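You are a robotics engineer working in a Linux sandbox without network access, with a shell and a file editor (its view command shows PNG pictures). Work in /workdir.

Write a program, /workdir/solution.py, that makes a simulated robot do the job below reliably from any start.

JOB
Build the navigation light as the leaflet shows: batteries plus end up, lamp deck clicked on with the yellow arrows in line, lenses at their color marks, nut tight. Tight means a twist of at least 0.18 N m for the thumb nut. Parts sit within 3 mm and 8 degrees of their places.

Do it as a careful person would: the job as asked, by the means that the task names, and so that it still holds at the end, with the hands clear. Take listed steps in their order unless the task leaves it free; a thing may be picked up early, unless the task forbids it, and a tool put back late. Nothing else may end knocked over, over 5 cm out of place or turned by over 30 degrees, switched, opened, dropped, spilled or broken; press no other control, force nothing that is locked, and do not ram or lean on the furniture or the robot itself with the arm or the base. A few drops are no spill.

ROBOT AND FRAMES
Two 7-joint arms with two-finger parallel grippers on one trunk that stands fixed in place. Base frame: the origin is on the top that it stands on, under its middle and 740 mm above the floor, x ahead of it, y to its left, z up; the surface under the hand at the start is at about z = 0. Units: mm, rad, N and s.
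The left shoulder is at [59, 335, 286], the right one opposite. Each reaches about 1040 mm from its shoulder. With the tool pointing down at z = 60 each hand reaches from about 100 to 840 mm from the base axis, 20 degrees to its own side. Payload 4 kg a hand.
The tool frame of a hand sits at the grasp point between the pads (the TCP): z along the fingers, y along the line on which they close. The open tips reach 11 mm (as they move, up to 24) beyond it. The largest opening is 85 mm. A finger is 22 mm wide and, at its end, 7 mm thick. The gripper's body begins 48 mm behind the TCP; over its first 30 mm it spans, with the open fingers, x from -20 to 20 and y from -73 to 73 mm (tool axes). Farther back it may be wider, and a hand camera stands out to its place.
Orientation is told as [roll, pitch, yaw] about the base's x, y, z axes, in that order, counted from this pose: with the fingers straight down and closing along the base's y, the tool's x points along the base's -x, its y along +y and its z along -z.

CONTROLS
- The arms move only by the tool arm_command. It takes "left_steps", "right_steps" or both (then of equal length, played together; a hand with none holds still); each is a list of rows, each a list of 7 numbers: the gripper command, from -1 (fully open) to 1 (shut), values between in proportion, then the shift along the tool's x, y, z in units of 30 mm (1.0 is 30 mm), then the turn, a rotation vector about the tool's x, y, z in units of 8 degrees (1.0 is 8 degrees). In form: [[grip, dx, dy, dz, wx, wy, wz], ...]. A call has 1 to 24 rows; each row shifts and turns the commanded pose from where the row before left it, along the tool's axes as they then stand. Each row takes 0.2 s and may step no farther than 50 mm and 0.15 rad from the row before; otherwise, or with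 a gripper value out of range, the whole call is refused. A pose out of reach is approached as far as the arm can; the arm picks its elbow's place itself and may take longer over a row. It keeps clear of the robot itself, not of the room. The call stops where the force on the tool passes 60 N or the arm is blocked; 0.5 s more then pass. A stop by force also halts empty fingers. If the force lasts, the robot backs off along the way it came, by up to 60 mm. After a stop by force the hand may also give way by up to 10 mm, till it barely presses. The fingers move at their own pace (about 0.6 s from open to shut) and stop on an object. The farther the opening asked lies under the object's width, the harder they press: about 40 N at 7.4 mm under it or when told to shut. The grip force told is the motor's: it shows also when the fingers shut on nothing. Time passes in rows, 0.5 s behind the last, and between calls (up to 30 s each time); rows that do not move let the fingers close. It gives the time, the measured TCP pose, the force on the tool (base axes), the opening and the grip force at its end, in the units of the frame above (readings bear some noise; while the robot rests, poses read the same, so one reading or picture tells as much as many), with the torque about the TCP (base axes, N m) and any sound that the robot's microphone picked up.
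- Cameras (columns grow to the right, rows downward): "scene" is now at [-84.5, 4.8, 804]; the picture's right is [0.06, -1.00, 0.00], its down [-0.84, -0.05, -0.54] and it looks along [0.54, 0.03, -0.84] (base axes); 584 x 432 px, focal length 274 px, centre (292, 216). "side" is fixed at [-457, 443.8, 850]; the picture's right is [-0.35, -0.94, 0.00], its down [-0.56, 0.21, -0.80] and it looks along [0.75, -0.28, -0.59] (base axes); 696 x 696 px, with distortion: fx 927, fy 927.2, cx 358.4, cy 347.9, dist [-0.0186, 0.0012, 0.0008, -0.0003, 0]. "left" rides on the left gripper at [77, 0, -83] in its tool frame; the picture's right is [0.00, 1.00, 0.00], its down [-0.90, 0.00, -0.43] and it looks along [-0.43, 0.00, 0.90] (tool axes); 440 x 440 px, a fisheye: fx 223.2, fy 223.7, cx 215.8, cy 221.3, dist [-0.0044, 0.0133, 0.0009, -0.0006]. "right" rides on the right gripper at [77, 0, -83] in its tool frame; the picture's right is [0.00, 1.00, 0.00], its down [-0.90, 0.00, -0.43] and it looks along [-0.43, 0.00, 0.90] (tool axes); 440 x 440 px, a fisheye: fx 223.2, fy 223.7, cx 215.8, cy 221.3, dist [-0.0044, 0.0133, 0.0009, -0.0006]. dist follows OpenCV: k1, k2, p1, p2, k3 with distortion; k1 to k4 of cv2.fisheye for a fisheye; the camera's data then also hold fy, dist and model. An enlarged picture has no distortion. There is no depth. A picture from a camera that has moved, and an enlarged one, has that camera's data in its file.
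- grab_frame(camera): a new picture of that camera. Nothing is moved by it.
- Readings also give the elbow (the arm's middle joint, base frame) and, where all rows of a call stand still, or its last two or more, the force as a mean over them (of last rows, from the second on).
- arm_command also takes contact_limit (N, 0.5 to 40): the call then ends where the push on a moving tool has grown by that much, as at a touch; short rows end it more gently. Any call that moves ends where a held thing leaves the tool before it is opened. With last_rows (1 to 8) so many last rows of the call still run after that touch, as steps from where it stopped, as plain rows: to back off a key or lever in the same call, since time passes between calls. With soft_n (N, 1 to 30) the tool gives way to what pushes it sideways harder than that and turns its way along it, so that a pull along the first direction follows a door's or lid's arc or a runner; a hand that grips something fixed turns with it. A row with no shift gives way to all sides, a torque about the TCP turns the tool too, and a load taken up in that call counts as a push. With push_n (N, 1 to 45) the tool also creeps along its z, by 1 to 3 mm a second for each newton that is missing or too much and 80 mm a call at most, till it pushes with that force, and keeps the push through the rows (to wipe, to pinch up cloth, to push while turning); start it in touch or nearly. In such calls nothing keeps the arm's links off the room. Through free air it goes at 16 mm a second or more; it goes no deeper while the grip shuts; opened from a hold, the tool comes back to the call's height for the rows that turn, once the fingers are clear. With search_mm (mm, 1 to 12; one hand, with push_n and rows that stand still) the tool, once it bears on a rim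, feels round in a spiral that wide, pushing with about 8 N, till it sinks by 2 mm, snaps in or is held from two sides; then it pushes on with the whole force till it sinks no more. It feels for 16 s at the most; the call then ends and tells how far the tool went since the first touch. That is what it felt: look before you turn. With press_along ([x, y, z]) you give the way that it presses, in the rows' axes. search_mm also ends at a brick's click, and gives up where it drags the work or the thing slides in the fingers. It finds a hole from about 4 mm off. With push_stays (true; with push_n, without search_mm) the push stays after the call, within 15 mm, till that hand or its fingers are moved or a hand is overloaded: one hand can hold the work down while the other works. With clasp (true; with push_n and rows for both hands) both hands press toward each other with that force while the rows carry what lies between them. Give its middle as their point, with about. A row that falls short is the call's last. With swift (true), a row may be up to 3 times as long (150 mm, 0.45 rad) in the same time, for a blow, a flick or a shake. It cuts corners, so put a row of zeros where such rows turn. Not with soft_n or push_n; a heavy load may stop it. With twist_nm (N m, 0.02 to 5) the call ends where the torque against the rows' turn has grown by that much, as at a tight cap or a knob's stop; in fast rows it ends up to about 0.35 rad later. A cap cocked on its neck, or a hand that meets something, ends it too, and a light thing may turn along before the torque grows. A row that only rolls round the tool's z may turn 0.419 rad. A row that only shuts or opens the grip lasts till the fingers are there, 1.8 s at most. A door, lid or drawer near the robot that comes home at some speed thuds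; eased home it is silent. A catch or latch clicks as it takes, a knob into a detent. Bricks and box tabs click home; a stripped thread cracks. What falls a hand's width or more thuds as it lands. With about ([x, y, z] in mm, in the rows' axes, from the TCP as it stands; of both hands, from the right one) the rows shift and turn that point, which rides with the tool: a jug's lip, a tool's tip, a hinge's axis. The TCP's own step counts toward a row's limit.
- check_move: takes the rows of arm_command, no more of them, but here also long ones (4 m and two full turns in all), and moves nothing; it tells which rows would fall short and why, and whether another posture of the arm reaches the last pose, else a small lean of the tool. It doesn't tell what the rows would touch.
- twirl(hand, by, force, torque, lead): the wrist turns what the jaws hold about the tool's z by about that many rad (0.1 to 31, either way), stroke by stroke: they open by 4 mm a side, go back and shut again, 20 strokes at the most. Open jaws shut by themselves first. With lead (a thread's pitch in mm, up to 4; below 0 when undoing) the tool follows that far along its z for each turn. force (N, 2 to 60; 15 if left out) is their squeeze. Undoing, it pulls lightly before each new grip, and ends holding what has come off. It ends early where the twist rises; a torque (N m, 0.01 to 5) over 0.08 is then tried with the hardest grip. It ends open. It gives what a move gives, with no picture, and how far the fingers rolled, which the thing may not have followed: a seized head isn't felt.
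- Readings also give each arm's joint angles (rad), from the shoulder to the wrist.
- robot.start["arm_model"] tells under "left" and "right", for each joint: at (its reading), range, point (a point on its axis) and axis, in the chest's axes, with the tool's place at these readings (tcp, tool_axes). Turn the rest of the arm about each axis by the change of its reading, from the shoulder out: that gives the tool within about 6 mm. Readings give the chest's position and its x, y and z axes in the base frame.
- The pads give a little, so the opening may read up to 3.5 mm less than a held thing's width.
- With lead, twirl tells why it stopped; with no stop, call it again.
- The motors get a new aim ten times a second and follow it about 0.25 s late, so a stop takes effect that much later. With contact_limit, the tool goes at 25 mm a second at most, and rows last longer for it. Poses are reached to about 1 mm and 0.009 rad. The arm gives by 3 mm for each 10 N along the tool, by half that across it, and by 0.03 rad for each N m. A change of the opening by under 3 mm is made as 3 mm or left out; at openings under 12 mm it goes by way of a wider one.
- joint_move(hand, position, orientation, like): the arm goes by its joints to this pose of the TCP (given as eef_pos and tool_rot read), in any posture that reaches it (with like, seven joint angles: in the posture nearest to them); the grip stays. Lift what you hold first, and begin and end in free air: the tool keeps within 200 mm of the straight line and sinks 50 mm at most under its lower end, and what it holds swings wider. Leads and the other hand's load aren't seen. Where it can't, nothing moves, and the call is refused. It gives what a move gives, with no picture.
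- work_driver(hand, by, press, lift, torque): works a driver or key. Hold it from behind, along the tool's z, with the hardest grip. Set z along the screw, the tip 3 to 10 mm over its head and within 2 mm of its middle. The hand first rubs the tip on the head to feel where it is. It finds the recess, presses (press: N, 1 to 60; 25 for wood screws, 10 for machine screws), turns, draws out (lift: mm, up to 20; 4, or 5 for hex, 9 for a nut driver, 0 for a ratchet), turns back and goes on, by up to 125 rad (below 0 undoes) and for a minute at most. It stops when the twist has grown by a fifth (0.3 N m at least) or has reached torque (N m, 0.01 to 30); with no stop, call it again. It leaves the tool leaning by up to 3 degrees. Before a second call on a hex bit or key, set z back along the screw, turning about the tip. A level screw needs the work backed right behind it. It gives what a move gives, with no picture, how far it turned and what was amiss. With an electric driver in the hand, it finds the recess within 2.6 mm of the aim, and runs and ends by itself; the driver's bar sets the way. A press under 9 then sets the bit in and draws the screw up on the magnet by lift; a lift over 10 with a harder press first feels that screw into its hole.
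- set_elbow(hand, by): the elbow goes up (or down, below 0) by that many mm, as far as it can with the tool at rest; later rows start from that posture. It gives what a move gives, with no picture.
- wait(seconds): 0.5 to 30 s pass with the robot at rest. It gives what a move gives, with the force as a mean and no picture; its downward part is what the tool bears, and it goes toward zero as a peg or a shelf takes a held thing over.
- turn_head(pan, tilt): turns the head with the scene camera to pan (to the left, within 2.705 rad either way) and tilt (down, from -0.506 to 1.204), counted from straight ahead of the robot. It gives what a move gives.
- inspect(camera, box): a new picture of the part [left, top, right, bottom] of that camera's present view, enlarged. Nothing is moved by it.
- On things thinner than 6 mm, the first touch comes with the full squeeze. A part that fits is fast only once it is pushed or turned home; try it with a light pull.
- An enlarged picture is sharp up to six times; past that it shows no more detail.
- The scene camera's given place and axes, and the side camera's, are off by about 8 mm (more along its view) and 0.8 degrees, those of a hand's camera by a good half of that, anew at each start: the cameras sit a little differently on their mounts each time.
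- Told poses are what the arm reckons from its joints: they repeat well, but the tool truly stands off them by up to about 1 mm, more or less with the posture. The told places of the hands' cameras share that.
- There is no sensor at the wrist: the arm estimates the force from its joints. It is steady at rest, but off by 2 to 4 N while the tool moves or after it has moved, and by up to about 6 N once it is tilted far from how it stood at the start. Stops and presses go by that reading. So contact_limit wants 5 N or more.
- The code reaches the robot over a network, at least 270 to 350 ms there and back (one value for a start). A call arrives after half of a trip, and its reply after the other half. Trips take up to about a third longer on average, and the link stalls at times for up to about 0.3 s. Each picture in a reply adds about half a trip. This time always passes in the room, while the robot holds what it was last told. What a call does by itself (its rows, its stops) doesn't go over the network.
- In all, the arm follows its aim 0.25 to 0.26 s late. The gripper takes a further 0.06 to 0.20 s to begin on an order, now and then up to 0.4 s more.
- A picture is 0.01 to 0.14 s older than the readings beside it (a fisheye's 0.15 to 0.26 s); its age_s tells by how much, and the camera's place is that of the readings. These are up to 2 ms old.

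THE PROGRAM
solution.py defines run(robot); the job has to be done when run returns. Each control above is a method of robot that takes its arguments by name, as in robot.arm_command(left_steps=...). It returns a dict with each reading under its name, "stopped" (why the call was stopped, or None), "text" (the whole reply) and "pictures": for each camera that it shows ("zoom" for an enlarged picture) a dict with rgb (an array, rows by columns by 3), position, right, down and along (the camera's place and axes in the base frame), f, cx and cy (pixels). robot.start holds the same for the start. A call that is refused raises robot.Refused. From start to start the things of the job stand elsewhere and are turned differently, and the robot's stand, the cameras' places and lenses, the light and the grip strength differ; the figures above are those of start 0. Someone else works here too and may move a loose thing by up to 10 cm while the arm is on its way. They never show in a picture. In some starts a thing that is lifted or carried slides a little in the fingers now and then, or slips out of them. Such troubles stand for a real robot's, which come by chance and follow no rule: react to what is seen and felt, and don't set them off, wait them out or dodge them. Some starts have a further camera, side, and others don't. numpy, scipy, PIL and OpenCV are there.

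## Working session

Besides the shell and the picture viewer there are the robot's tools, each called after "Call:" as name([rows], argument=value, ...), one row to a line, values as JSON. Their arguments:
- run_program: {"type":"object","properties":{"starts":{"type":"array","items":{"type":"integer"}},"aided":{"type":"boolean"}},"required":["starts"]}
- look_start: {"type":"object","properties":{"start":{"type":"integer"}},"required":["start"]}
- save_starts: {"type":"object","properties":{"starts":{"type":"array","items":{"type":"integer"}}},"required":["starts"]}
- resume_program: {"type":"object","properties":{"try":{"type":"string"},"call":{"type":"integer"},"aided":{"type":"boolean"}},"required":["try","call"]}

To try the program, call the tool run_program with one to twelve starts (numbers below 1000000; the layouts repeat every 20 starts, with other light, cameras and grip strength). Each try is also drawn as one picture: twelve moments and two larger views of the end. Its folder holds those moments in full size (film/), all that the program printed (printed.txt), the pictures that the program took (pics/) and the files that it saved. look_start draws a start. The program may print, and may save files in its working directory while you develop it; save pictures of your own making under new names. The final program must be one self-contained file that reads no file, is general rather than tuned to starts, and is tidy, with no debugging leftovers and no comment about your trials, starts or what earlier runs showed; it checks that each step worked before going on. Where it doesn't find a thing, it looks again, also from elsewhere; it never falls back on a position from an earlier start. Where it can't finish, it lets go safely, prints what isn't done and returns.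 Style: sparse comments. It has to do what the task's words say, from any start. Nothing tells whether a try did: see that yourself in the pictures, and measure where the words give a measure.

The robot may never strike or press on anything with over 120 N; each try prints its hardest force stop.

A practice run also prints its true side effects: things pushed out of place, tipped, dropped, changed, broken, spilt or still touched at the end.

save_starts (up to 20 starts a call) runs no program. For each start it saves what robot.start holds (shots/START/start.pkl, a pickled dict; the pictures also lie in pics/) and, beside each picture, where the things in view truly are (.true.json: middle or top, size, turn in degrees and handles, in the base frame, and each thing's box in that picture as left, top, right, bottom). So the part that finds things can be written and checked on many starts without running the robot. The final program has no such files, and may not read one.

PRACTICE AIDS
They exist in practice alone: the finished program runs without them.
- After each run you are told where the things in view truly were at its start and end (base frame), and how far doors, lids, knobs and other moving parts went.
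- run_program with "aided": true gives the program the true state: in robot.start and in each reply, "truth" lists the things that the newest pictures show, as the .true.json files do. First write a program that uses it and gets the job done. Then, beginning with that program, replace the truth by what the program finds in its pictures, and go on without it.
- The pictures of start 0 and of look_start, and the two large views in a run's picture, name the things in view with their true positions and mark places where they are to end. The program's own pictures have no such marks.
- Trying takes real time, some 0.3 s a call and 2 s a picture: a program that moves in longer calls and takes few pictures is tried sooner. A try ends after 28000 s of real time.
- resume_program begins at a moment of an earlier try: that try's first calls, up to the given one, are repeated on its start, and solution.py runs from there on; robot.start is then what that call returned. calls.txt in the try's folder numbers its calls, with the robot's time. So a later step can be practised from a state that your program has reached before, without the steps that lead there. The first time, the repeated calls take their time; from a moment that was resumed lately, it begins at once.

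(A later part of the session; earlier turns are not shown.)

```bash
cd /workdir; cat src/e_rig.py src/f_bench.py
```

```text
# ---------------------------------------------------------------- moving and looking

PARK = np.array([0, -0.1, 0, 1.15, 0, 1.3, 0])
LENS = shift(77, 0, -83) @ turn(y=-0.445) @ turn(z=np.pi / 2)


class Plan:
    def __init__(self, hand, index, cost, postures):
        self.hand, self.index, self.cost, self.postures = hand, index, cost, postures


class Rig:
    """The robot: its readings, its cameras and moves that keep clear of the room and the parts."""

    def __init__(self, robot):
        self.robot = robot
        self.state = dict(robot.start)
        chest = np.array(self.state["chest position"])
        self.arms = {hand: Arm(self.state["arm_model"][hand], chest) for hand in HANDS}
        self.room = Room()
        self.parts = []
        self.aim = {hand: self.pose(hand) for hand in HANDS}
        self.opening = {hand: 85.0 for hand in HANDS}
        self.frames = dict(robot.start["pictures"])
        self.mounts = {camera: np.eye(4) for camera in HANDS + ("scene",)}
        self.tints = {}

    def call(self, control, **arguments):
        try:
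            reply = getattr(self.robot, control)(**arguments)
        except self.robot.Refused as refusal:
            note("REFUSED", control, refusal)  # dbg
            raise Setback(f"{control} was refused: {refusal}")
        self.state.update(reply)
        note_call(self, control, arguments, reply)  # dbg
        return reply

    def pose(self, hand):
        pose = shift(*self.state[hand + "_eef_pos"])
        pose[:3, :3] = Rotation.from_euler("xyz", self.state[hand + "_tool_rot"]).as_matrix()
        return pose @ DOWN

    def joints(self, hand):
        return np.array(self.state[hand + "_joint angles"])

    def width(self, hand):
        return self.state[hand + "_grip_width"]

    def force(self, hand):
        return np.array(self.state[hand + "_ft_force"])

    def held(self, hand):
        return next((part for part in self.parts if part.hand == hand), None)

    def rows(self, hand, rows, **options):
        """Plays rows of (shift, turn) in the tool's axes."""
        grip = float(np.clip(1 - self.opening[hand] / 42.5, -1, 1))
        steps = [[grip, *(row[:3] / 30).tolist(), *(row[3:] / (8 * DEG)).tolist()] for row in np.array(rows, float)]
        for first in range(0, len(steps), 24):
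            reply = self.call("arm_command", **{hand + "_steps": steps[first:first + 24]}, **options)
            if reply["stopped"]:
                break
        for row in np.array(rows, float):
            self.aim[hand] = self.aim[hand] @ shift(*row[:3]) @ turn(*row[3:])
        distance, angle = difference(self.aim[hand], self.pose(hand))
        if reply["stopped"] or "push_n" in options or distance > 4 or angle > 0.04:
            self.aim[hand] = self.pose(hand)
        return reply

    def glide(self, hand, goal, step=30.0, **options):
        """Moves in a straight line; tells whether nothing stopped it."""
        rest = inverse(self.aim[hand]) @ goal
        spin = Rotation.from_matrix(rest[:3, :3]).as_rotvec()
        count = int(max(np.linalg.norm(rest[:3, 3]) / step, np.linalg.norm(spin) / 0.1)) + 1
        rows = [np.r_[rest[:3, 3] / count @ turn(*spin * i / count)[:3, :3], spin / count] for i in range(count)]
        return not self.rows(hand, rows, **options)["stopped"]

    def grip(self, hand, opening):
        self.opening[hand] = opening
        self.rows(hand, [np.zeros(6)])
        return self.width(hand)

    def rest(self):
        self.call("wait", seconds=0.5)

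    def body(self, hand, opening=None):
        part = self.held(hand)
        if opening is None:
            opening = self.width(hand)
        if part is None:
            return hand_balls(opening)
        return np.vstack([hand_balls(opening), part.shape.placed_balls(part.in_hand)])

    def gap(self, hand, q, body, skip=(), other=None):
        """The clearance of each posture. The other arm is taken as it stands, or as given."""
        centres, radii = self.arms[hand].balls(q, body)
        far = OTHER[hand]
        far_q = self.joints(far) if other is None else other
        far_centres, far_radii = self.arms[far].balls(far_q[None], hand_balls(self.width(far)))
        fixed = np.vstack([self.room.trunk, self.arms[far].column, np.c_[far_centres[0], far_radii]])
        column = self.arms[hand].column
        gaps = [ball_gap(centres, radii, fixed[:, :3], fixed[:, 3]),
                ball_gap(centres[:, 14:], radii[14:], column[:, :3], column[:, 3]),
                ball_gap(centres[:, 21:], radii[21:], centres[:, :8], radii[:8]),
                self.room.gap(centres[:, 2:], radii[2:]) - 5,
                ((centres[..., 2] - radii) * np.where(radii > 12, 2, 30))[:, :16 + len(hand_balls(0))].min(1)]
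        things = [part.balls for part in self.parts if part.pose is not None and not part.hand and part not in skip]
        if things:
            things = np.vstack(things)
            gaps.append(2 * ball_gap(centres[:, 14:], radii[14:], things[:, :3], things[:, 3]))
        return np.min(gaps, axis=0)

    def plans(self, hand, tracks, costs=0.0, opening=None, skip=(), other=None):
        """Rates tracks, which are equally long lists of tool poses; gives the feasible ones, the best first."""
        arm, tracks = self.arms[hand], np.array(tracks)
        costs = np.broadcast_to(costs, len(tracks))
        body = self.body(hand, opening)
        if other is None:
            other = self.joints(OTHER[hand]) if self.held(OTHER[hand]) else PARK
        found = []
        for swivel in (0.0, 0.7, -0.7):
            extra = costs + 1.5 * abs(swivel)
            index = np.flatnonzero(extra < min([plan.cost for plan in found], default=np.inf))
            q, postures, worst = None, np.zeros(tracks.shape[:2] + (7,)), np.zeros(len(tracks))
            for k in reversed(range(tracks.shape[1])):
                if len(index) == 0:
                    break
                before = arm.seed(tracks[index, k], swivel) if q is None else q
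                after, slack = arm.solve(tracks[index, k], before)
                good = slack > 0.04
                if q is not None:
                    good &= np.abs(after - before).max(1) < 2
                index, q, slack = index[good], after[good], slack[good]
                gap = np.concatenate([self.gap(hand, q[i:i + 64], body, skip, other) for i in range(0, len(q), 64)] or [[]])
                postures[index, k] = q
                worst[index] = np.maximum(worst[index], 2 * np.maximum(1 - slack / 0.25, 0) ** 2
                                          + 3 * np.maximum(1 - gap / 30, 0) ** 2)
                index, q = index[gap > 0], q[gap > 0]
            for i in index:
                way = 0.2 * np.abs(postures[i, 0] - self.joints(hand)).max()
                found.append(Plan(hand, i, extra[i] + worst[i] + way, postures[i]))
        return sorted(found, key=lambda plan: plan.cost)

    def passable(self, hand, start, end, skip):
        q = start + np.linspace(0, 1, int(np.abs(end - start).max() / 0.04) + 3)[:, None] * (end - start)
        tcp = self.arms[hand].chain(q)[2][:, :3, 3]
        line = tcp[-1] - tcp[0]
        along = np.clip((tcp - tcp[0]) @ line / max(line @ line, 1), 0, 1)
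        if np.linalg.norm(tcp - tcp[0] - along[:, None] * line, axis=1).max() > 170:
            return False
        lower_end = tcp[[0, -1], 2].min()
        if tcp[:, 2].min() < lower_end - (12 if lower_end < 220 else 35):
            return False
        gap = self.gap(hand, q, self.body(hand), skip)
        away = np.linalg.norm(tcp[:, None] - tcp[[0, -1]], axis=2)
        return bool(np.all(gap >= np.minimum(20, (gap[[0, -1]] - 3 + 0.1 * away).min(1))))

    def route(self, hand, goal, skip):
        arm, start = self.arms[hand], self.joints(hand)
        if self.passable(hand, start, goal, skip):
            return [goal]
        stops = []
        for q in (start, goal, (start + goal) / 2):
            pose = arm.chain(q[None])[2][0]
            moved = np.array([shift(x, y, z) @ pose for x, y in ((0, 0), (70, 0), (-70, 0), (0, 70), (0, -70))
                              for z in (0, 60, 140, 260) if x or y or z])
            raised, slack = arm.solve(moved, np.tile(q, (len(moved), 1)))
            stops += list(raised[slack > 0.04])
            stops += [np.r_[swing, PARK[1:6], q[6]] for swing in (0, q[0] / 2, q[0])]
        stops = np.array(stops)
        nodes = np.vstack([start, goal, stops[self.gap(hand, stops, self.body(hand), skip) > 8]])
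        length = np.abs(nodes[:, None] - nodes).max(2) + 0.4
        checked = set()
        for _ in range(400):
            cost, after = length[:, 1].copy(), np.ones(len(nodes), int)
            cost[1] = 0
            for _ in range(4):
                after, cost = np.argmin(length + cost, 1), np.r_[(length + cost).min(1)]
                cost[1] = 0
            if not np.isfinite(cost[0]):
                break
            path = [0]
            while path[-1] != 1 and len(path) < 8:
                path.append(after[path[-1]])
            for a, b in zip(path, path[1:]):
                if (a, b) not in checked and not self.passable(hand, nodes[a], nodes[b], skip):
                    length[a, b] = length[b, a] = np.inf
                    break
                checked.add((a, b))
            else:
                return list(nodes[path[1:]])
        raise Setback(f"the {hand} arm finds no clear way")

    def travel(self, hand, goal, skip=()):
        """Goes to a posture by the joints."""
        for q in self.route(hand, goal, skip):
            pose = self.arms[hand].chain(q[None])[2][0]
            angles = Rotation.from_matrix((pose @ DOWN)[:3, :3]).as_euler("xyz")
            reply = self.call("joint_move", hand=hand, position=pose[:3, 3].tolist(), orientation=angles.tolist(),
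                              like=q.tolist())
            self.aim[hand] = self.pose(hand)
            if reply["stopped"] or difference(pose, self.pose(hand))[0] > 10:
                raise Setback(f"the {hand} arm was stopped on its way")

    def park(self, hand):
        now = self.joints(hand)
        if np.abs(now - PARK)[:6].max() > 0.15:
            self.travel(hand, np.r_[PARK[:6], np.clip(now[6], -2.0, 2.0)])

    def start(self, plan, skip=()):
        """Goes to the first pose of a plan, with the other arm out of the way unless it is at work."""
        if not self.held(OTHER[plan.hand]):
            self.park(OTHER[plan.hand])
        self.travel(plan.hand, plan.postures[0], skip)

    def picture(self, camera, centre, reach):
        """An enlarged picture of what lies within reach of centre."""
        frame = self.frames[camera]
        height, width = frame["rgb"].shape[:2]
        told = camera_pose(frame) if camera == "scene" else self.pose(camera) @ LENS
        x, y, z = apply(inverse(told @ self.mounts[camera]), centre)
        distance = np.linalg.norm([x, y, z])
        scale = 1 / z if camera == "scene" else np.arctan2(np.hypot(x, y), z) / max(np.hypot(x, y), 1e-6)
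        half = np.clip(frame["f"] * np.arctan(reach / distance), height / 12 + 1, 0.36 * height)
        half = np.array([half * width / height, half])
        middle = np.clip(frame["f"] * scale * np.array([x, y]) + (frame["cx"], frame["cy"]), half, (width, height) - half)
        reply = self.call("inspect", camera=camera, box=[int(v) for v in np.r_[middle - half, middle + half]])
        return self.view(camera, reply["pictures"]["zoom"])

    def view(self, camera, frame):
        if camera not in self.tints:
            self.tints[camera] = table_tint(frame["rgb"])
        bodies = [(TRUNK, np.eye(4))]
        if self.room.leaflet is not None:
            bodies.append((LEAFLET, self.room.leaflet @ turn(x=np.pi / 2)))
        if camera in HANDS:
            bodies.append((finger_solids(self.width(camera)), self.pose(camera)))
        view = View(frame, self.mounts[camera], self.tints[camera], bodies)
        view.camera = camera
        view.tag = f"{CALLS[0]:03d}_{camera}"  # dbg
        return view


# ---------------------------------------------------------------- keeping track of the parts

MOUNT_SPREAD = np.array([5, 5, 5, 0.012, 0.012, 0.012])


class Part:
    """A loose thing. In a hand, in_hand is its pose in the tool frame and width the opening that it keeps."""

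    def __init__(self, shape):
        self.shape, self.name = shape, shape.name
        self.pose = self.hand = self.in_hand = self.width = None
        self.sharpness = 0.0

    @property
    def middle(self):
        return apply(self.pose, self.shape.centre)

    @property
    def body(self):
        return self.shape.shown(self.pose), self.pose

    @property
    def balls(self):
        return self.shape.placed_balls(self.pose)

    @property
    def top(self):
        return apply(self.pose, self.shape.hull)[:, 2].max()


class Bench(Rig):
    """The robot with its map of the table."""

    def __init__(self, robot):
        super().__init__(robot)
        self.parts = [Part(shape) for shape in SHAPES for _ in range(shape.count)]
        self.base = next(part for part in self.parts if part.shape is BASE)

    def others(self, but=None):
        return [part for part in self.parts if part is not but and part.pose is not None]

    def bodies(self, but):
        """The parts that may hide, or stand behind, the one that is looked at."""
        return [part.body for part in self.others(but) if part.hand
                or (part.sharpness > 0.5 and np.linalg.norm(part.middle - but.middle) < 110 + part.shape.size)]

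    def take_stock(self, views, lost=None):
        """Enters in the map what the views show; gives the parts that were seen."""
        held = [part for part in self.parts if part.hand]
        shapes = dict.fromkeys(part.shape for part in self.parts if not part.hand)
        found = [(score, shape, pose, view) for view in views for shape in shapes
                 for score, pose in detect(view, shape, lost is not None and shape is lost.shape)]
        seen = []
        for score, shape, pose, view in sorted(found, key=lambda item: -item[0]):
            eye, middle = view.pose[:3, 3], apply(pose, shape.centre)
            free = [part for part in self.parts if part.shape is shape and part not in seen + held]
            outside = np.any(middle[:2] < self.room.low) or np.any(middle[:2] > self.room.high)
            if not free or score < (0.6 if outside else 0.47):
                continue
            known = seen + held + [self.base] * (self.base.pose is not None and self.base not in free)
            rays = unit(apply(pose, shape.hull[::5]) * 0.7 + middle * 0.3 - eye)
            if np.isfinite(cast([part.body for part in known], eye, rays)[0]).mean() > 0.55 or any(
                    np.linalg.norm((part.middle - middle)[:2]) < 0.4 * min(part.shape.size + shape.size, 100)
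                    for part in known if not part.hand):
                continue

            def doubt(part):
                if part.pose is None:
                    return 45
                distance = np.linalg.norm(part.middle - middle)
                return distance if distance < 45 or (distance < 130 and view.shows(view.project(part.middle))) else 200 + distance

            part = min(free, key=doubt)
            sharpness = view.scale(middle) * (0.2 if view.camera == "scene" else 1)
            if doubt(part) < 200 or score > 0.62:
                if doubt(part) > 25 or part is lost or sharpness > 0.8 * part.sharpness:
                    note(f"   seen {shape.name} {score:.2f} s{sharpness:.2f} {P4(pose)} was {P4(part.pose)}") if doubt(part) > 6 else 0  # dbg
                    part.pose, part.sharpness = pose, sharpness
                seen.append(part)
                self.room.admit(middle)
        show(views[len(views) // 4], seen, "stock")  # dbg
        return seen

    def survey(self, lost=None):
        """Looks over the table from the head."""
        for hand in HANDS:
            if not self.held(hand):
                self.park(hand)
        self.call("turn_head", pan=0.0, tilt=1.1)
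        self.frames["scene"] = self.call("grab_frame", camera="scene")["pictures"]["scene"]
        if "scene" not in self.tints:
            self.picture("scene", (330, 0, 0), 250)
        if self.room.leaflet is None:
            self.room.leaflet = find_leaflet(self.view("scene", self.frames["scene"]))
            note("leaflet", P4(self.room.leaflet))  # dbg
        return self.take_stock([self.picture("scene", (x, y, 0), 235) for x in (170, 540) for y in (-330, 0, 330)], lost)

    def correct_survey(self, offset):
        """Shifts what only the head has seen by the error of its camera."""
        move, told = shift(*offset[:2]), camera_pose(self.frames["scene"])
        self.mounts["scene"] = inverse(told) @ move @ told @ self.mounts["scene"]
        for part in self.others():
            if part.sharpness < 0.3:
                part.pose = move @ part.pose
        if self.room.leaflet is not None:
            self.room.leaflet = move @ self.room.leaflet

    def vantage(self, hand, point, height, yaws=circle(12), leans=(0, 25 * DEG), aside=50):
        """Plans for looking down at a point."""
        options = [(yaw, side, lean) for yaw in yaws for lean in leans for side in (circle(4) if lean else [0])]
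        tracks = [[shift(*point) @ turn(z=yaw + side) @ turn(y=lean) @ turn(z=-side) @ DOWN @ shift(-aside, 0, -height)]
                  for yaw, side, lean in options]
        return self.plans(hand, tracks, np.array([8 * lean ** 2 for _, _, lean in options]))

    def idle(self, hand):
        return 0.8 * (np.abs(self.joints(OTHER[hand]) - PARK)[:6].max() > 0.15)

    def look_down(self, point, height, hands=HANDS):
        """Brings a hand's camera over a point; gives that hand, or None."""
        for plan in sorted((plan for hand in hands for plan in self.vantage(hand, point, height)[:2]),
                           key=lambda plan: plan.cost + self.idle(plan.hand)):
            try:
                self.start(plan)
            except Setback:
                continue
            return plan.hand
        return None

    def search(self, part, near=None):
        """Looks for a part: near its last place, then from the head, then all over the table."""
        note("search", part.name, near)  # dbg
        part.pose = None
        hands = [hand for hand in HANDS if self.held(hand)] or HANDS
        places = [(x, y) for x in (250, 480, 680, 90) for y in (400, -400, 140, -140)]
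        for place in [near] * (near is not None) + [None] + places:
            if place is None:
                self.survey(part)
            else:
                hand = self.look_down(np.r_[place[:2], 0], 230, hands)
                if hand:
                    self.take_stock([self.picture(hand, np.r_[place[:2], 0], 240)], part)
            if part.pose is not None:
                return
        raise Setback(f"the {part.name} is nowhere to be seen")

    def measure(self, part, hand, margin=14):
        """Refines the place of a part that rests on the table from a close picture; gives that picture, or None."""
        shape, others = part.shape, self.bodies(part)
        view = self.picture(hand, part.middle, min(shape.size, 60) + margin)

        def refined(pose):
            pose, quality = fit(shape.shown(pose), pose, [view], reach=2.7, others=others, frame=shift(*apply(pose, shape.centre)))
            return rate(view, shape, pose, quality, others), pose

        score, pose = refined(part.pose)
        if score < 0.72:
            score, pose = max([(score, pose)] + [found for found in detect(view, shape, True, others)
                                                 if np.linalg.norm(apply(found[1], shape.centre) - part.middle) < 30],
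                              key=lambda found: found[0])
        if any(solid.mark for solid in shape.shown(pose)):
            spun = max((pose @ turn(z=spin) for spin in circle(60)), key=lambda spun: view.marks(shape, spun, others))
            if view.marks(shape, spun, others) > max(view.marks(shape, pose, others), 0) + 0.4:
                score, pose = refined(spun)
            score *= view.marks(shape, pose, others) > -0.3
        note(f"   measure {part.name} {score:.2f} {P4(pose)} was {P4(part.pose)} {TRUE(self, part)}")  # dbg
        if score > 0.5:
            part.pose, part.sharpness = pose, 1.5
        show(view, [part], "measure", others)  # dbg
        return view if score > 0.5 else None

    def calibrate(self, hand):
        """Finds how the camera sits on its hand, from several views of the bare base; tells whether they agree."""
        base, views = self.base, []
        for yaw, height, aside in ((0, 190, 50), (80, 70, 10), (170, 60, 70), (260, 110, 20), (310, 150, 130)):
            yaws = (yaw + np.array([0, -25, 25, -50, 50])) * DEG
            plans = self.vantage(hand, base.middle, height, yaws, (0, 20 * DEG, 40 * DEG), aside)
            if not plans:
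                continue
            self.start(plans[0])
            if views:
                views.append(self.picture(hand, base.middle, 68))
                continue
            if base not in self.take_stock([self.picture(hand, base.middle, 200)]):
                self.search(base, base.middle)
                return False
            views.append(self.measure(base, hand))
            if views[0] is None:
                return False
        if len(views) < 3:
            return False
        pose, quality = fit(BASE.solids, base.pose, views, reach=12, mount_spread=MOUNT_SPREAD)
        fits = [fit(BASE.solids, pose, [view], reach=1.8) for view in views]
        note(f"calibrated {hand} q{quality:.2f} {P4(pose)} {[(round(difference(p, pose)[0], 2), round(q, 2)) for p, q in fits]} {views[0].mount[:3, 3]} {Rotation.from_matrix(views[0].mount[:3, :3]).as_rotvec() * 1000}".replace("np.float64", ""))  # dbg
        if any(difference(alone, pose)[0] > 1.2 or share < 0.6 * quality for alone, share in fits) or quality < 0.35:
            for view in views: base.pose = pose; show(view, [base], "cal")  # dbg
            return False
        self.mounts[hand], base.pose = views[0].mount, pose
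        return True
```

```bash
cd /workdir; cat src/g_hands.py src/h_job.py
```

```text
# ---------------------------------------------------------------- picking up and putting down

STANDOFF = 85
TIGHT = np.array([0.4, 0.3, 0.6, 0.006, 0.02, 0.015])
LOOSE = np.array([5, 0.4, 5, 0.01, 0.2, 0.1])


class Grasp:
    """The tool's pose on a part: fingertips at a level, closing along y of place, leaning about their lower corner."""

    def __init__(self, level, width, lean=0, flip=False, cost=0.0, edge=7.0, place=np.eye(4)):
        self.width, self.opening, self.cost = width, min(width + 18, 84), cost + abs(lean) / 25
        corner = place @ shift(edge, 0, level + 3.5) @ turn(y=lean * DEG) @ shift(-7)
        self.pose = corner @ DOWN @ shift(z=3.5 - tip_reach(width)) @ turn(z=np.pi * flip)


def leaning(level, width, leans, **more):
    return [Grasp(level, width, lean, flip, **more) for lean in leans for flip in (False, True)]


def wall(radius, side, bearing=0):
    return turn(z=bearing * DEG) @ shift(radius) @ turn(z=side * np.pi / 2)


def building_grasps(shape):
    """The grasps in which a part is built in. A battery is held near the pads' edge, to clear its neighbours."""
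    if shape is DECK:
        return [Grasp(50.8, 9, cost=0.4 * (1 + np.cos(spin)), place=turn(z=spin)) for spin in circle(18)]
    if shape in LENSES:
        return [Grasp(24, 5.5, cost=abs(bearing) / 25, place=wall(24.85, side, bearing))
                for bearing in (0, -20, 20) for side in (-1, 1)]
    if shape is SEAL:
        return [Grasp(2.5, 7, place=wall(26.9, side)) for side in (-1, 1)]
    if shape is BATTERY:
        return leaning(35, 14, [0], place=shift(6))
    return [Grasp(*{LAMP: (7, 17.5), LID: (8.3, 22), NUT: (5.5, 25.5)}[shape])]


def shifting_grasps(shape):
    """The grasps in which a part is moved or turned over on the table."""
    if shape in LENSES:
        return building_grasps(shape) + [grasp for side in (-1, 1) for grasp in leaning(20, 5.5, (18, 35), place=wall(24.85, side))]
    if shape is SEAL:
        return [grasp for side in (-1, 1) for grasp in leaning(1.2, 7, (0, 6), place=wall(26.9, side))]
    if shape is BASE:
        return [grasp for spin in circle(12) for grasp in leaning(26, 50, (0, 15, 30), place=turn(z=spin))]
    return {BATTERY: leaning(30, 14, (0, 18, 33, 45)) + leaning(12, 14, (135,), edge=-7),
            DECK: leaning(51, 9, (0, 20)) + leaning(10, 61, (30, 42, 54, 66, 90), edge=-2),
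            LAMP: leaning(2, 17.5, (0, 20, 35, 45)),
            LID: leaning(8.3, 22, (0, 15, 30), edge=5),
            NUT: leaning(2, 25.5, (0, 20, 35, 45))}[shape]


def spins(pose, free=True):
    """A pose, and if it is free to spin about its axis, the others that are as good."""
    if not free:
        return [pose]
    return [pose @ turn(z=heading(pose[2, :2]) * (abs(pose[2, 2]) < 0.9) + spin) for spin in circle(18)]


def spun_like(pose, like):
    relative = pose[:3, :3].T @ like[:3, :3]
    return pose @ turn(z=np.arctan2(relative[1, 0] - relative[0, 1], relative[0, 0] + relative[1, 1]))


def is_round(shape, building):
    return shape in (BATTERY, SEAL, LAMP, LID, NUT) or (shape is DECK and not building)


class Move:
    """A way to take a part with one hand and bring it to a goal, on the light (building) or on the table."""

    def __init__(self, grasp, tool, pick, goal, cost, building):
        self.hand, self.grasp, self.tool, self.pick = pick.hand, grasp, tool, pick
        self.goal, self.cost, self.building = goal, cost, building


class Hands(Bench):
    """Takes parts from the table and sets them down."""

    def rise(self, part, pose):
        """How far a part is lifted from a pose to pass over the others."""
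        hull = apply(pose, part.shape.hull)
        tops = [other.top for other in self.others(part) if np.linalg.norm((other.middle - hull.mean(0))[:2]) < 170]
        return max(max(tops + [50]) + 22 - hull[:, 2].min(), 25)

    def reachable(self, hand, tools, track, costs, opening, skip):
        usable = [i for i, tool in enumerate(tools) if tool[2, 2] < -0.25 and abs(tool[2, 1]) < 0.56]
        if not usable:
            return []
        costs = np.broadcast_to(costs, len(tools))[usable] + [3 * tools[i][2, 1] ** 2 for i in usable]
        plans = self.plans(hand, [track(tools[i]) for i in usable], costs, opening, skip)
        for plan in plans:
            plan.index = usable[plan.index]
        return plans

    def picks(self, part, building):
        """The best way to each grasp, as {(hand, grasp): (tool pose, plan)}."""
        grasps = building_grasps(part.shape) if building else shifting_grasps(part.shape)
        poses, rise, best = spins(part.pose, is_round(part.shape, building)), self.rise(part, part.pose), {}
        for hand in HANDS:
            for opening in sorted({grasp.opening for grasp in grasps}):
                options = [(grasp, pose @ grasp.pose) for grasp in grasps if grasp.opening == opening for pose in poses]
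                for plan in self.reachable(hand, [tool for _, tool in options],
                                           lambda tool: [tool @ shift(z=-STANDOFF), tool @ shift(z=-30), tool, shift(z=rise) @ tool],
                                           [grasp.cost + self.idle(hand) for grasp, _ in options], opening, [part]):
                    best.setdefault((hand, options[plan.index][0]), (options[plan.index][1], plan))
        return best

    def landings(self, hand, part, width, options, building, costs=0.0):
        """Plans for options of (goal of the part, tool's pose on the part)."""
        rise = self.rise(part, options[0][0])

        def track(tool):
            if building:
                return [shift(z=rise) @ tool @ shift(-part.shape.size), shift(z=rise) @ tool, tool]
            return [shift(z=rise) @ tool, tool, tool @ shift(z=-60)]

        return self.reachable(hand, [goal @ on_part for goal, on_part in options], track, costs, width + 8,
                              [part] + [self.base] * building)

    def free_to_spin(self, part, building):
        return is_round(part.shape, building) and not (building and part.shape is BATTERY)

    def best_move(self, part, picks, goals, building):
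        moves = []
        for hand, width in dict.fromkeys((hand, grasp.width) for hand, grasp in picks):
            options = [(pose, grasp, goal) for picker, grasp in picks if (picker, grasp.width) == (hand, width)
                       for goal in goals for pose in spins(goal, self.free_to_spin(part, building))]
            costs = [picks[hand, grasp][1].cost for _, grasp, _ in options]
            if min(costs) < min([move.cost for move in moves], default=np.inf):
                for plan in self.landings(hand, part, width, [(pose, grasp.pose) for pose, grasp, _ in options], building, costs)[:1]:
                    _, grasp, goal = options[plan.index]
                    moves.append(Move(grasp, *picks[hand, grasp], goal, plan.cost, building))
        return min(moves, key=lambda move: move.cost, default=None)

    def free_spots(self, part):
        """Places with room round them that both arms reach well, the best first."""
        spots = np.array([(x, y, 0) for x in range(220, 560, 15) for y in range(-300, 301, 15)], float)
        balls = np.vstack([other.balls for other in self.others(part)])
        room = (np.linalg.norm(spots[:, None, :2] - balls[:, :2], axis=2) - balls[:, 3]).min(1) - part.shape.size
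        room = np.minimum(room, self.room.gap(spots[:, None] + (0, 0, 60), np.zeros(1)) - 90)
        merit = np.minimum(room, 60) - 0.15 * np.linalg.norm(spots - (340, 0, 0), axis=1)
        kept = []
        for i in np.argsort(-merit):
            if room[i] > 10 and all(np.linalg.norm(spots[i] - spot) > 60 for spot in kept):
                kept.append(spots[i])
        return kept[:8]

    def table_goals(self, part, spot, rest):
        if part is self.base:
            return [shift(*spot) @ turn(z=heading(part.pose[:, 0]) + yaw) for yaw in (0, -0.3, 0.3)]
        return [shift(*spot) @ turn(z=yaw) @ rest for yaw in (circle(12) if part.shape in LENSES or tilt(rest) > 0.5 else [0])]

    def shifting_move(self, part):
        """A move that leaves the part upright, or nearer to it, on a free spot."""
        picks, spots = self.picks(part, False), self.free_spots(part)
        for rest in sorted(part.shape.rests, key=tilt):
            if tilt(rest) > tilt(part.pose) + 0.3:
                break
            moves = []
            for k, spot in enumerate(spots):
                move = self.best_move(part, picks, self.table_goals(part, spot, rest), False)
                if move:
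                    move.cost += 0.4 * k
                    moves.append(move)
                    if len(moves) == 3:
                        break
            if moves:
                return min(moves, key=lambda move: move.cost)
        return None

    def pick(self, part, choose):
        """Looks at a part and takes it, by the move that choose gives."""
        looked = None
        for _ in range(7):
            if part.pose is None:
                self.search(part)
            move = choose()
            if move is None:
                raise Setback(f"no hand reaches the {part.name}")
            hand, standoff = move.hand, move.tool @ shift(z=-STANDOFF)
            note(f"pick {part.name} {hand} {move.building} cost {move.cost:.2f} tool {P4(move.tool @ DOWN)} goal {P4(move.goal)}")  # dbg
            distance, angle = difference(standoff, self.pose(hand))
            if distance < 45 and angle < 0.5 and np.abs(move.pick.postures[0] - self.joints(hand)).max() < 0.6:
                self.opening[hand] = move.grasp.opening
                self.glide(hand, standoff)
            else:
                self.start(move.pick)
                self.grip(hand, move.grasp.opening)
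            planned = part.pose
            if looked != hand:
                before = {other: other.middle for other in self.others()}
                seen = self.take_stock([self.picture(hand, part.middle, 170)], part if tilt(part.pose) > 0.3 else None)
                if part not in seen and not self.measure(part, hand, 25):
                    self.search(part, part.middle)
                    continue
                looked = hand
                if any(np.linalg.norm(other.middle - before.get(other, 0)) > 12 for other in self.others()
                       if other is part or np.linalg.norm(other.middle - part.middle) < 130):
                    continue
            if not self.measure(part, hand):
                looked = None
                continue
            if is_round(part.shape, move.building):
                part.pose = spun_like(part.pose, move.tool @ inverse(move.grasp.pose))
            tool = part.pose @ move.grasp.pose
            distance, angle = difference(tool, move.tool)
            if distance < 14 and angle < 0.3:
                self.take(part, hand, tool, move.grasp)
                return move
        raise Setback(f"the {part.name} does not keep its place")

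    def approach(self, hand, goal, way, **options):
        """Moves to a pose over the last stretch way, making up for what the arm lags across it."""
        if not self.glide(hand, shift(*-way) @ goal, step=18):
            return False
        lag = (self.pose(hand) - goal)[:3, 3]
        lag -= unit(way) * (lag @ unit(way))
        return self.glide(hand, shift(*-np.clip(lag, -1, 1)) @ goal, step=5, **options)

    def take(self, part, hand, tool, grasp):
        if not self.approach(hand, tool, 32 * tool[:3, 2], contact_limit=9) and difference(tool, self.pose(hand))[0] > 2:
            self.glide(hand, self.pose(hand) @ shift(z=-STANDOFF))
            raise Setback(f"the fingers met something over the {part.name}")
        width = self.grip(hand, 0.0)
        if abs(width - grasp.width + 0.7) > 3:
            self.grip(hand, grasp.opening)
            self.glide(hand, self.aim[hand] @ shift(z=-STANDOFF))
            raise Setback(f"the fingers missed the {part.name}")
        off_centre = (inverse(self.pose(hand)) @ tool)[1, 3]
        part.hand, part.width = hand, width
        part.in_hand = shift(y=-off_centre) @ inverse(self.pose(hand)) @ part.pose
        self.glide(hand, shift(z=self.rise(part, part.pose)) @ self.aim[hand], step=20)
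        self.feel(part)

    def feel(self, part):
        """Makes sure that a part is still between the fingers."""
        hand = part.hand
        part.pose = self.pose(hand) @ part.in_hand
        if self.width(hand) < min(part.width - 2.5, 2.5):
            part.hand, part.pose = None, shift(*part.middle[:2]) @ part.shape.rests[0]
            part.sharpness = 0.0
            raise Setback(f"the {part.name} slipped out of the hand")

    def check_grip(self, part):
        """Measures how a part sits in the fingers; gives the share of its edges that were found."""
        self.feel(part)
        hand, shape = part.hand, part.shape
        view, tool, others = self.picture(hand, part.middle, shape.size + 14), self.pose(hand), self.bodies(part)
        frame = tool @ shift(z=tip_reach(self.width(hand)) - 6)
        pose, quality = fit(shape.shown(part.pose), part.pose, [view], TIGHT, 1.2, others, frame)
        loose, loose_quality = fit(shape.shown(part.pose), part.pose, [view], LOOSE, 5.5, others, frame)
        note(f"   grip {part.name} q{quality:.2f} {REL(frame, part.pose, pose)} loose q{loose_quality:.2f} {REL(frame, part.pose, loose)} {TRUE(self, part)}")  # dbg
        if loose_quality > quality + 0.1:
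            pose, quality = loose, loose_quality
        if quality > 0.3:
            part.pose, part.in_hand = pose, inverse(tool) @ pose
        show(view, [part], "grip", others)  # dbg
        return quality

    def carry(self, part, goal, building):
        """Brings a held part over its goal."""
        hand = part.hand
        options = [(pose, inverse(part.in_hand)) for pose in spins(goal, self.free_to_spin(part, building))]
        part.hand = None
        plans = self.landings(hand, part, part.width, options, building)
        part.hand = hand
        if not plans:
            raise Setback(f"the {part.name} cannot be brought to its place")
        self.start(plans[0])
        self.feel(part)

    def release(self, part, back=60.0):
        hand = part.hand
        self.grip(hand, min(part.width + (8 if part.width < 20 else 14), 85))
        part.hand, part.pose = None, self.pose(hand) @ part.in_hand
        self.glide(hand, self.aim[hand] @ shift(z=-back), step=15)

    def set_down(self, part, goal):
        hand = part.hand
        self.carry(part, goal, False)
        self.check_grip(part)
        if is_round(part.shape, False):
            goal = spun_like(goal, part.pose)
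        tool = goal @ inverse(part.in_hand)
        self.glide(hand, shift(z=12) @ tool, step=18)
        self.glide(hand, shift(z=-1) @ tool, step=3, contact_limit=6)
        self.feel(part)
        self.release(part)
        part.pose = goal


# ---------------------------------------------------------------- the job

ORDER = [BATTERY] * 4 + [SEAL, DECK, LAMP, *LENSES, LID, NUT]
BEARINGS = dict(zip(LENSES, (np.pi, -0.982, 0.982)))
# Heights of a part's bottom in its seat and where it first meets the light, over the base's or else the deck's bottom.
ON_BASE = {BATTERY: (10, 44), SEAL: (24.2, 44), DECK: (31, 44)}
ON_DECK = {LAMP: (49.6, 104), **dict.fromkeys(LENSES, (42, 49.6)), LID: (72, 104), NUT: (88, 104)}


class Job(Hands):
    def __init__(self, robot):
        super().__init__(robot)
        self.built = []

    def seats(self, shape):
        """Where a part may go, in the frame of the light's base."""
        if shape is BATTERY:
            taken = [seat[:2, 3] for _, seat in self.built]
            return [shift(*hole, ON_BASE[shape][0]) @ turn(z=heading(hole)) for hole in HOLES
                    if all(np.linalg.norm(hole - other) > 7 for other in taken)]
        if shape in ON_BASE:
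            return [shift(z=ON_BASE[shape][0])]
        return [dict(self.built)[DECK] @ shift(z=ON_DECK[shape][0]) @ turn(z=BEARINGS.get(shape, 0))]

    def prepare(self):
        """Finds the parts and sets the hands' cameras right."""
        for hand in HANDS:
            self.glide(hand, shift(z=430 - self.pose(hand)[2, 3]) @ self.pose(hand), step=45)
        self.survey()
        if self.base.pose is None:
            self.search(self.base)
        surveyed = self.base.middle
        for hand in HANDS:
            if not any(self.calibrate(hand) for _ in range(3)):
                raise Setback(f"the {hand} hand's camera could not be set right")
            if hand == HANDS[0] and np.linalg.norm(self.base.middle - surveyed) < 40:
                self.correct_survey(self.base.middle - surveyed)
        for part in self.parts:
            if part.pose is None and part.shape is not BLOCK:
                self.search(part)

    def choose(self, part):
        """The move that builds a part in, or else one that brings it nearer to that."""
        move = None
        if tilt(part.pose) < 0.3:
            goals = [self.base.pose @ seat for seat in self.seats(part.shape)]
            move = self.best_move(part, self.picks(part, True), goals, True)
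        return move or self.shifting_move(part)

    def sight(self, hand):
        """Measures where the light stands; tells whether that is about where it was thought to be."""
        base, before = self.base, self.base.pose
        view = self.measure(base, hand)
        if view is None and base not in self.take_stock([self.picture(hand, base.middle, 200)], base):
            self.search(base, base.middle)
            return None
        distance, angle = difference(before, base.pose)
        return view if distance < 12 and angle < 0.2 else None

    def height(self, part, goal):
        """How far a held part is above its goal."""
        return ((self.pose(part.hand) @ part.in_hand) - goal)[2, 3]

    def push(self, hand, force, **options):
        return self.rows(hand, np.zeros((4, 6)), push_n=force, **options)

    def line_up(self, part, seat):
        """Brings a held part over its seat; gives its goal."""
        for _ in range(4):
            self.carry(part, self.base.pose @ seat, True)
            if self.sight(part.hand):
                break
        else:
            raise Setback("the base does not keep its place")
        if self.check_grip(part) < 0.3:
            raise Setback(f"the {part.name} has shifted in the fingers")
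        goal = self.base.pose @ seat
        if self.free_to_spin(part, True):
            goal = spun_like(goal, part.pose)
        self.glide(part.hand, shift(z=self.height(part, goal)) @ goal @ inverse(part.in_hand), step=20)
        return goal

    def insert(self, part, seat):
        hand, shape = part.hand, part.shape
        goal = self.line_up(part, seat)
        tool = goal @ inverse(part.in_hand)
        bottom, entry = {**ON_BASE, **ON_DECK}[shape]
        if shape is SEAL:
            self.approach(hand, shift(z=self.base.top - 0.5 - bottom) @ tool, -8 * UP, contact_limit=6)
            self.release(part)
            return
        self.approach(hand, shift(z=-1) @ tool, -(entry - bottom + 5) * UP, contact_limit=7)
        note(f"   {part.name} height {self.height(part, goal):.1f} off {((self.pose(hand) @ part.in_hand) - goal)[:2, 3]}")  # dbg
        if self.height(part, goal) > entry - bottom - 4 and shape is not NUT:
            self.push(hand, 10, search_mm=3)
            note(f"   {part.name} height {self.height(part, goal):.1f} off {((self.pose(hand) @ part.in_hand) - goal)[:2, 3]}")  # dbg
        for force in (10, 25, 45) if shape is DECK else (10,):
            self.push(hand, force)
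            note(f"   {part.name} height {self.height(part, goal):.1f} off {((self.pose(hand) @ part.in_hand) - goal)[:2, 3]}")  # dbg
        self.release(part, 60 + entry - bottom - 30 * (shape in ON_BASE))

    def confirm(self, part, seat, hand):
        view = self.sight(hand)
        shape, goal = part.shape, spun_like(self.base.pose @ seat, part.pose) if is_round(part.shape, True) else self.base.pose @ seat
        view = self.picture(hand, apply(goal, shape.centre), shape.size + 14)
        pose, quality = fit(shape.solids, goal, [view], np.array([2, 2, 3, 0.03, 0.03, 0.1]), 4, [self.base.body])
        part.pose = pose
        note(f"   confirm {part.name} q{quality:.2f} {P4(inverse(self.base.pose) @ pose)} {TRUE(self, part)}")  # dbg
        show(view, [part], "confirm", [self.base.body])  # dbg

    def build_in(self, shape):
        for _ in range(6):
            part = min((part for part in self.parts if part.shape is shape),
                       key=lambda part: np.inf if part.pose is None else np.linalg.norm(part.middle - self.base.middle))
            move = self.pick(part, lambda: self.choose(part))
            if not move.building:
                self.set_down(part, move.goal)
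                continue
            seat = min(self.seats(shape), key=lambda seat: difference(self.base.pose @ seat, move.goal)[0])
            self.insert(part, seat)
            if shape is BATTERY and not self.built:
                ON_BASE[BATTERY] = part.pose[2, 3] + 0.5, 44
                seat = self.seats(shape)[0] @ shift() if 0 else shift(z=ON_BASE[BATTERY][0] - seat[2, 3]) @ seat
            self.confirm(part, seat, move.hand)
            self.parts.remove(part)
            self.built.append((shape, seat))
            self.base.shape = BASE.joined(self.built)
            return


def run(robot):
    warnings.simplefilter("ignore")
    job = Job(robot)
    job.prepare() if not RESUME else restore(job)  # dbg
    for shape in ORDER[len(job.built):STOP]:
        save(job)  # dbg
        job.build_in(shape)
    save(job)  # dbg
```

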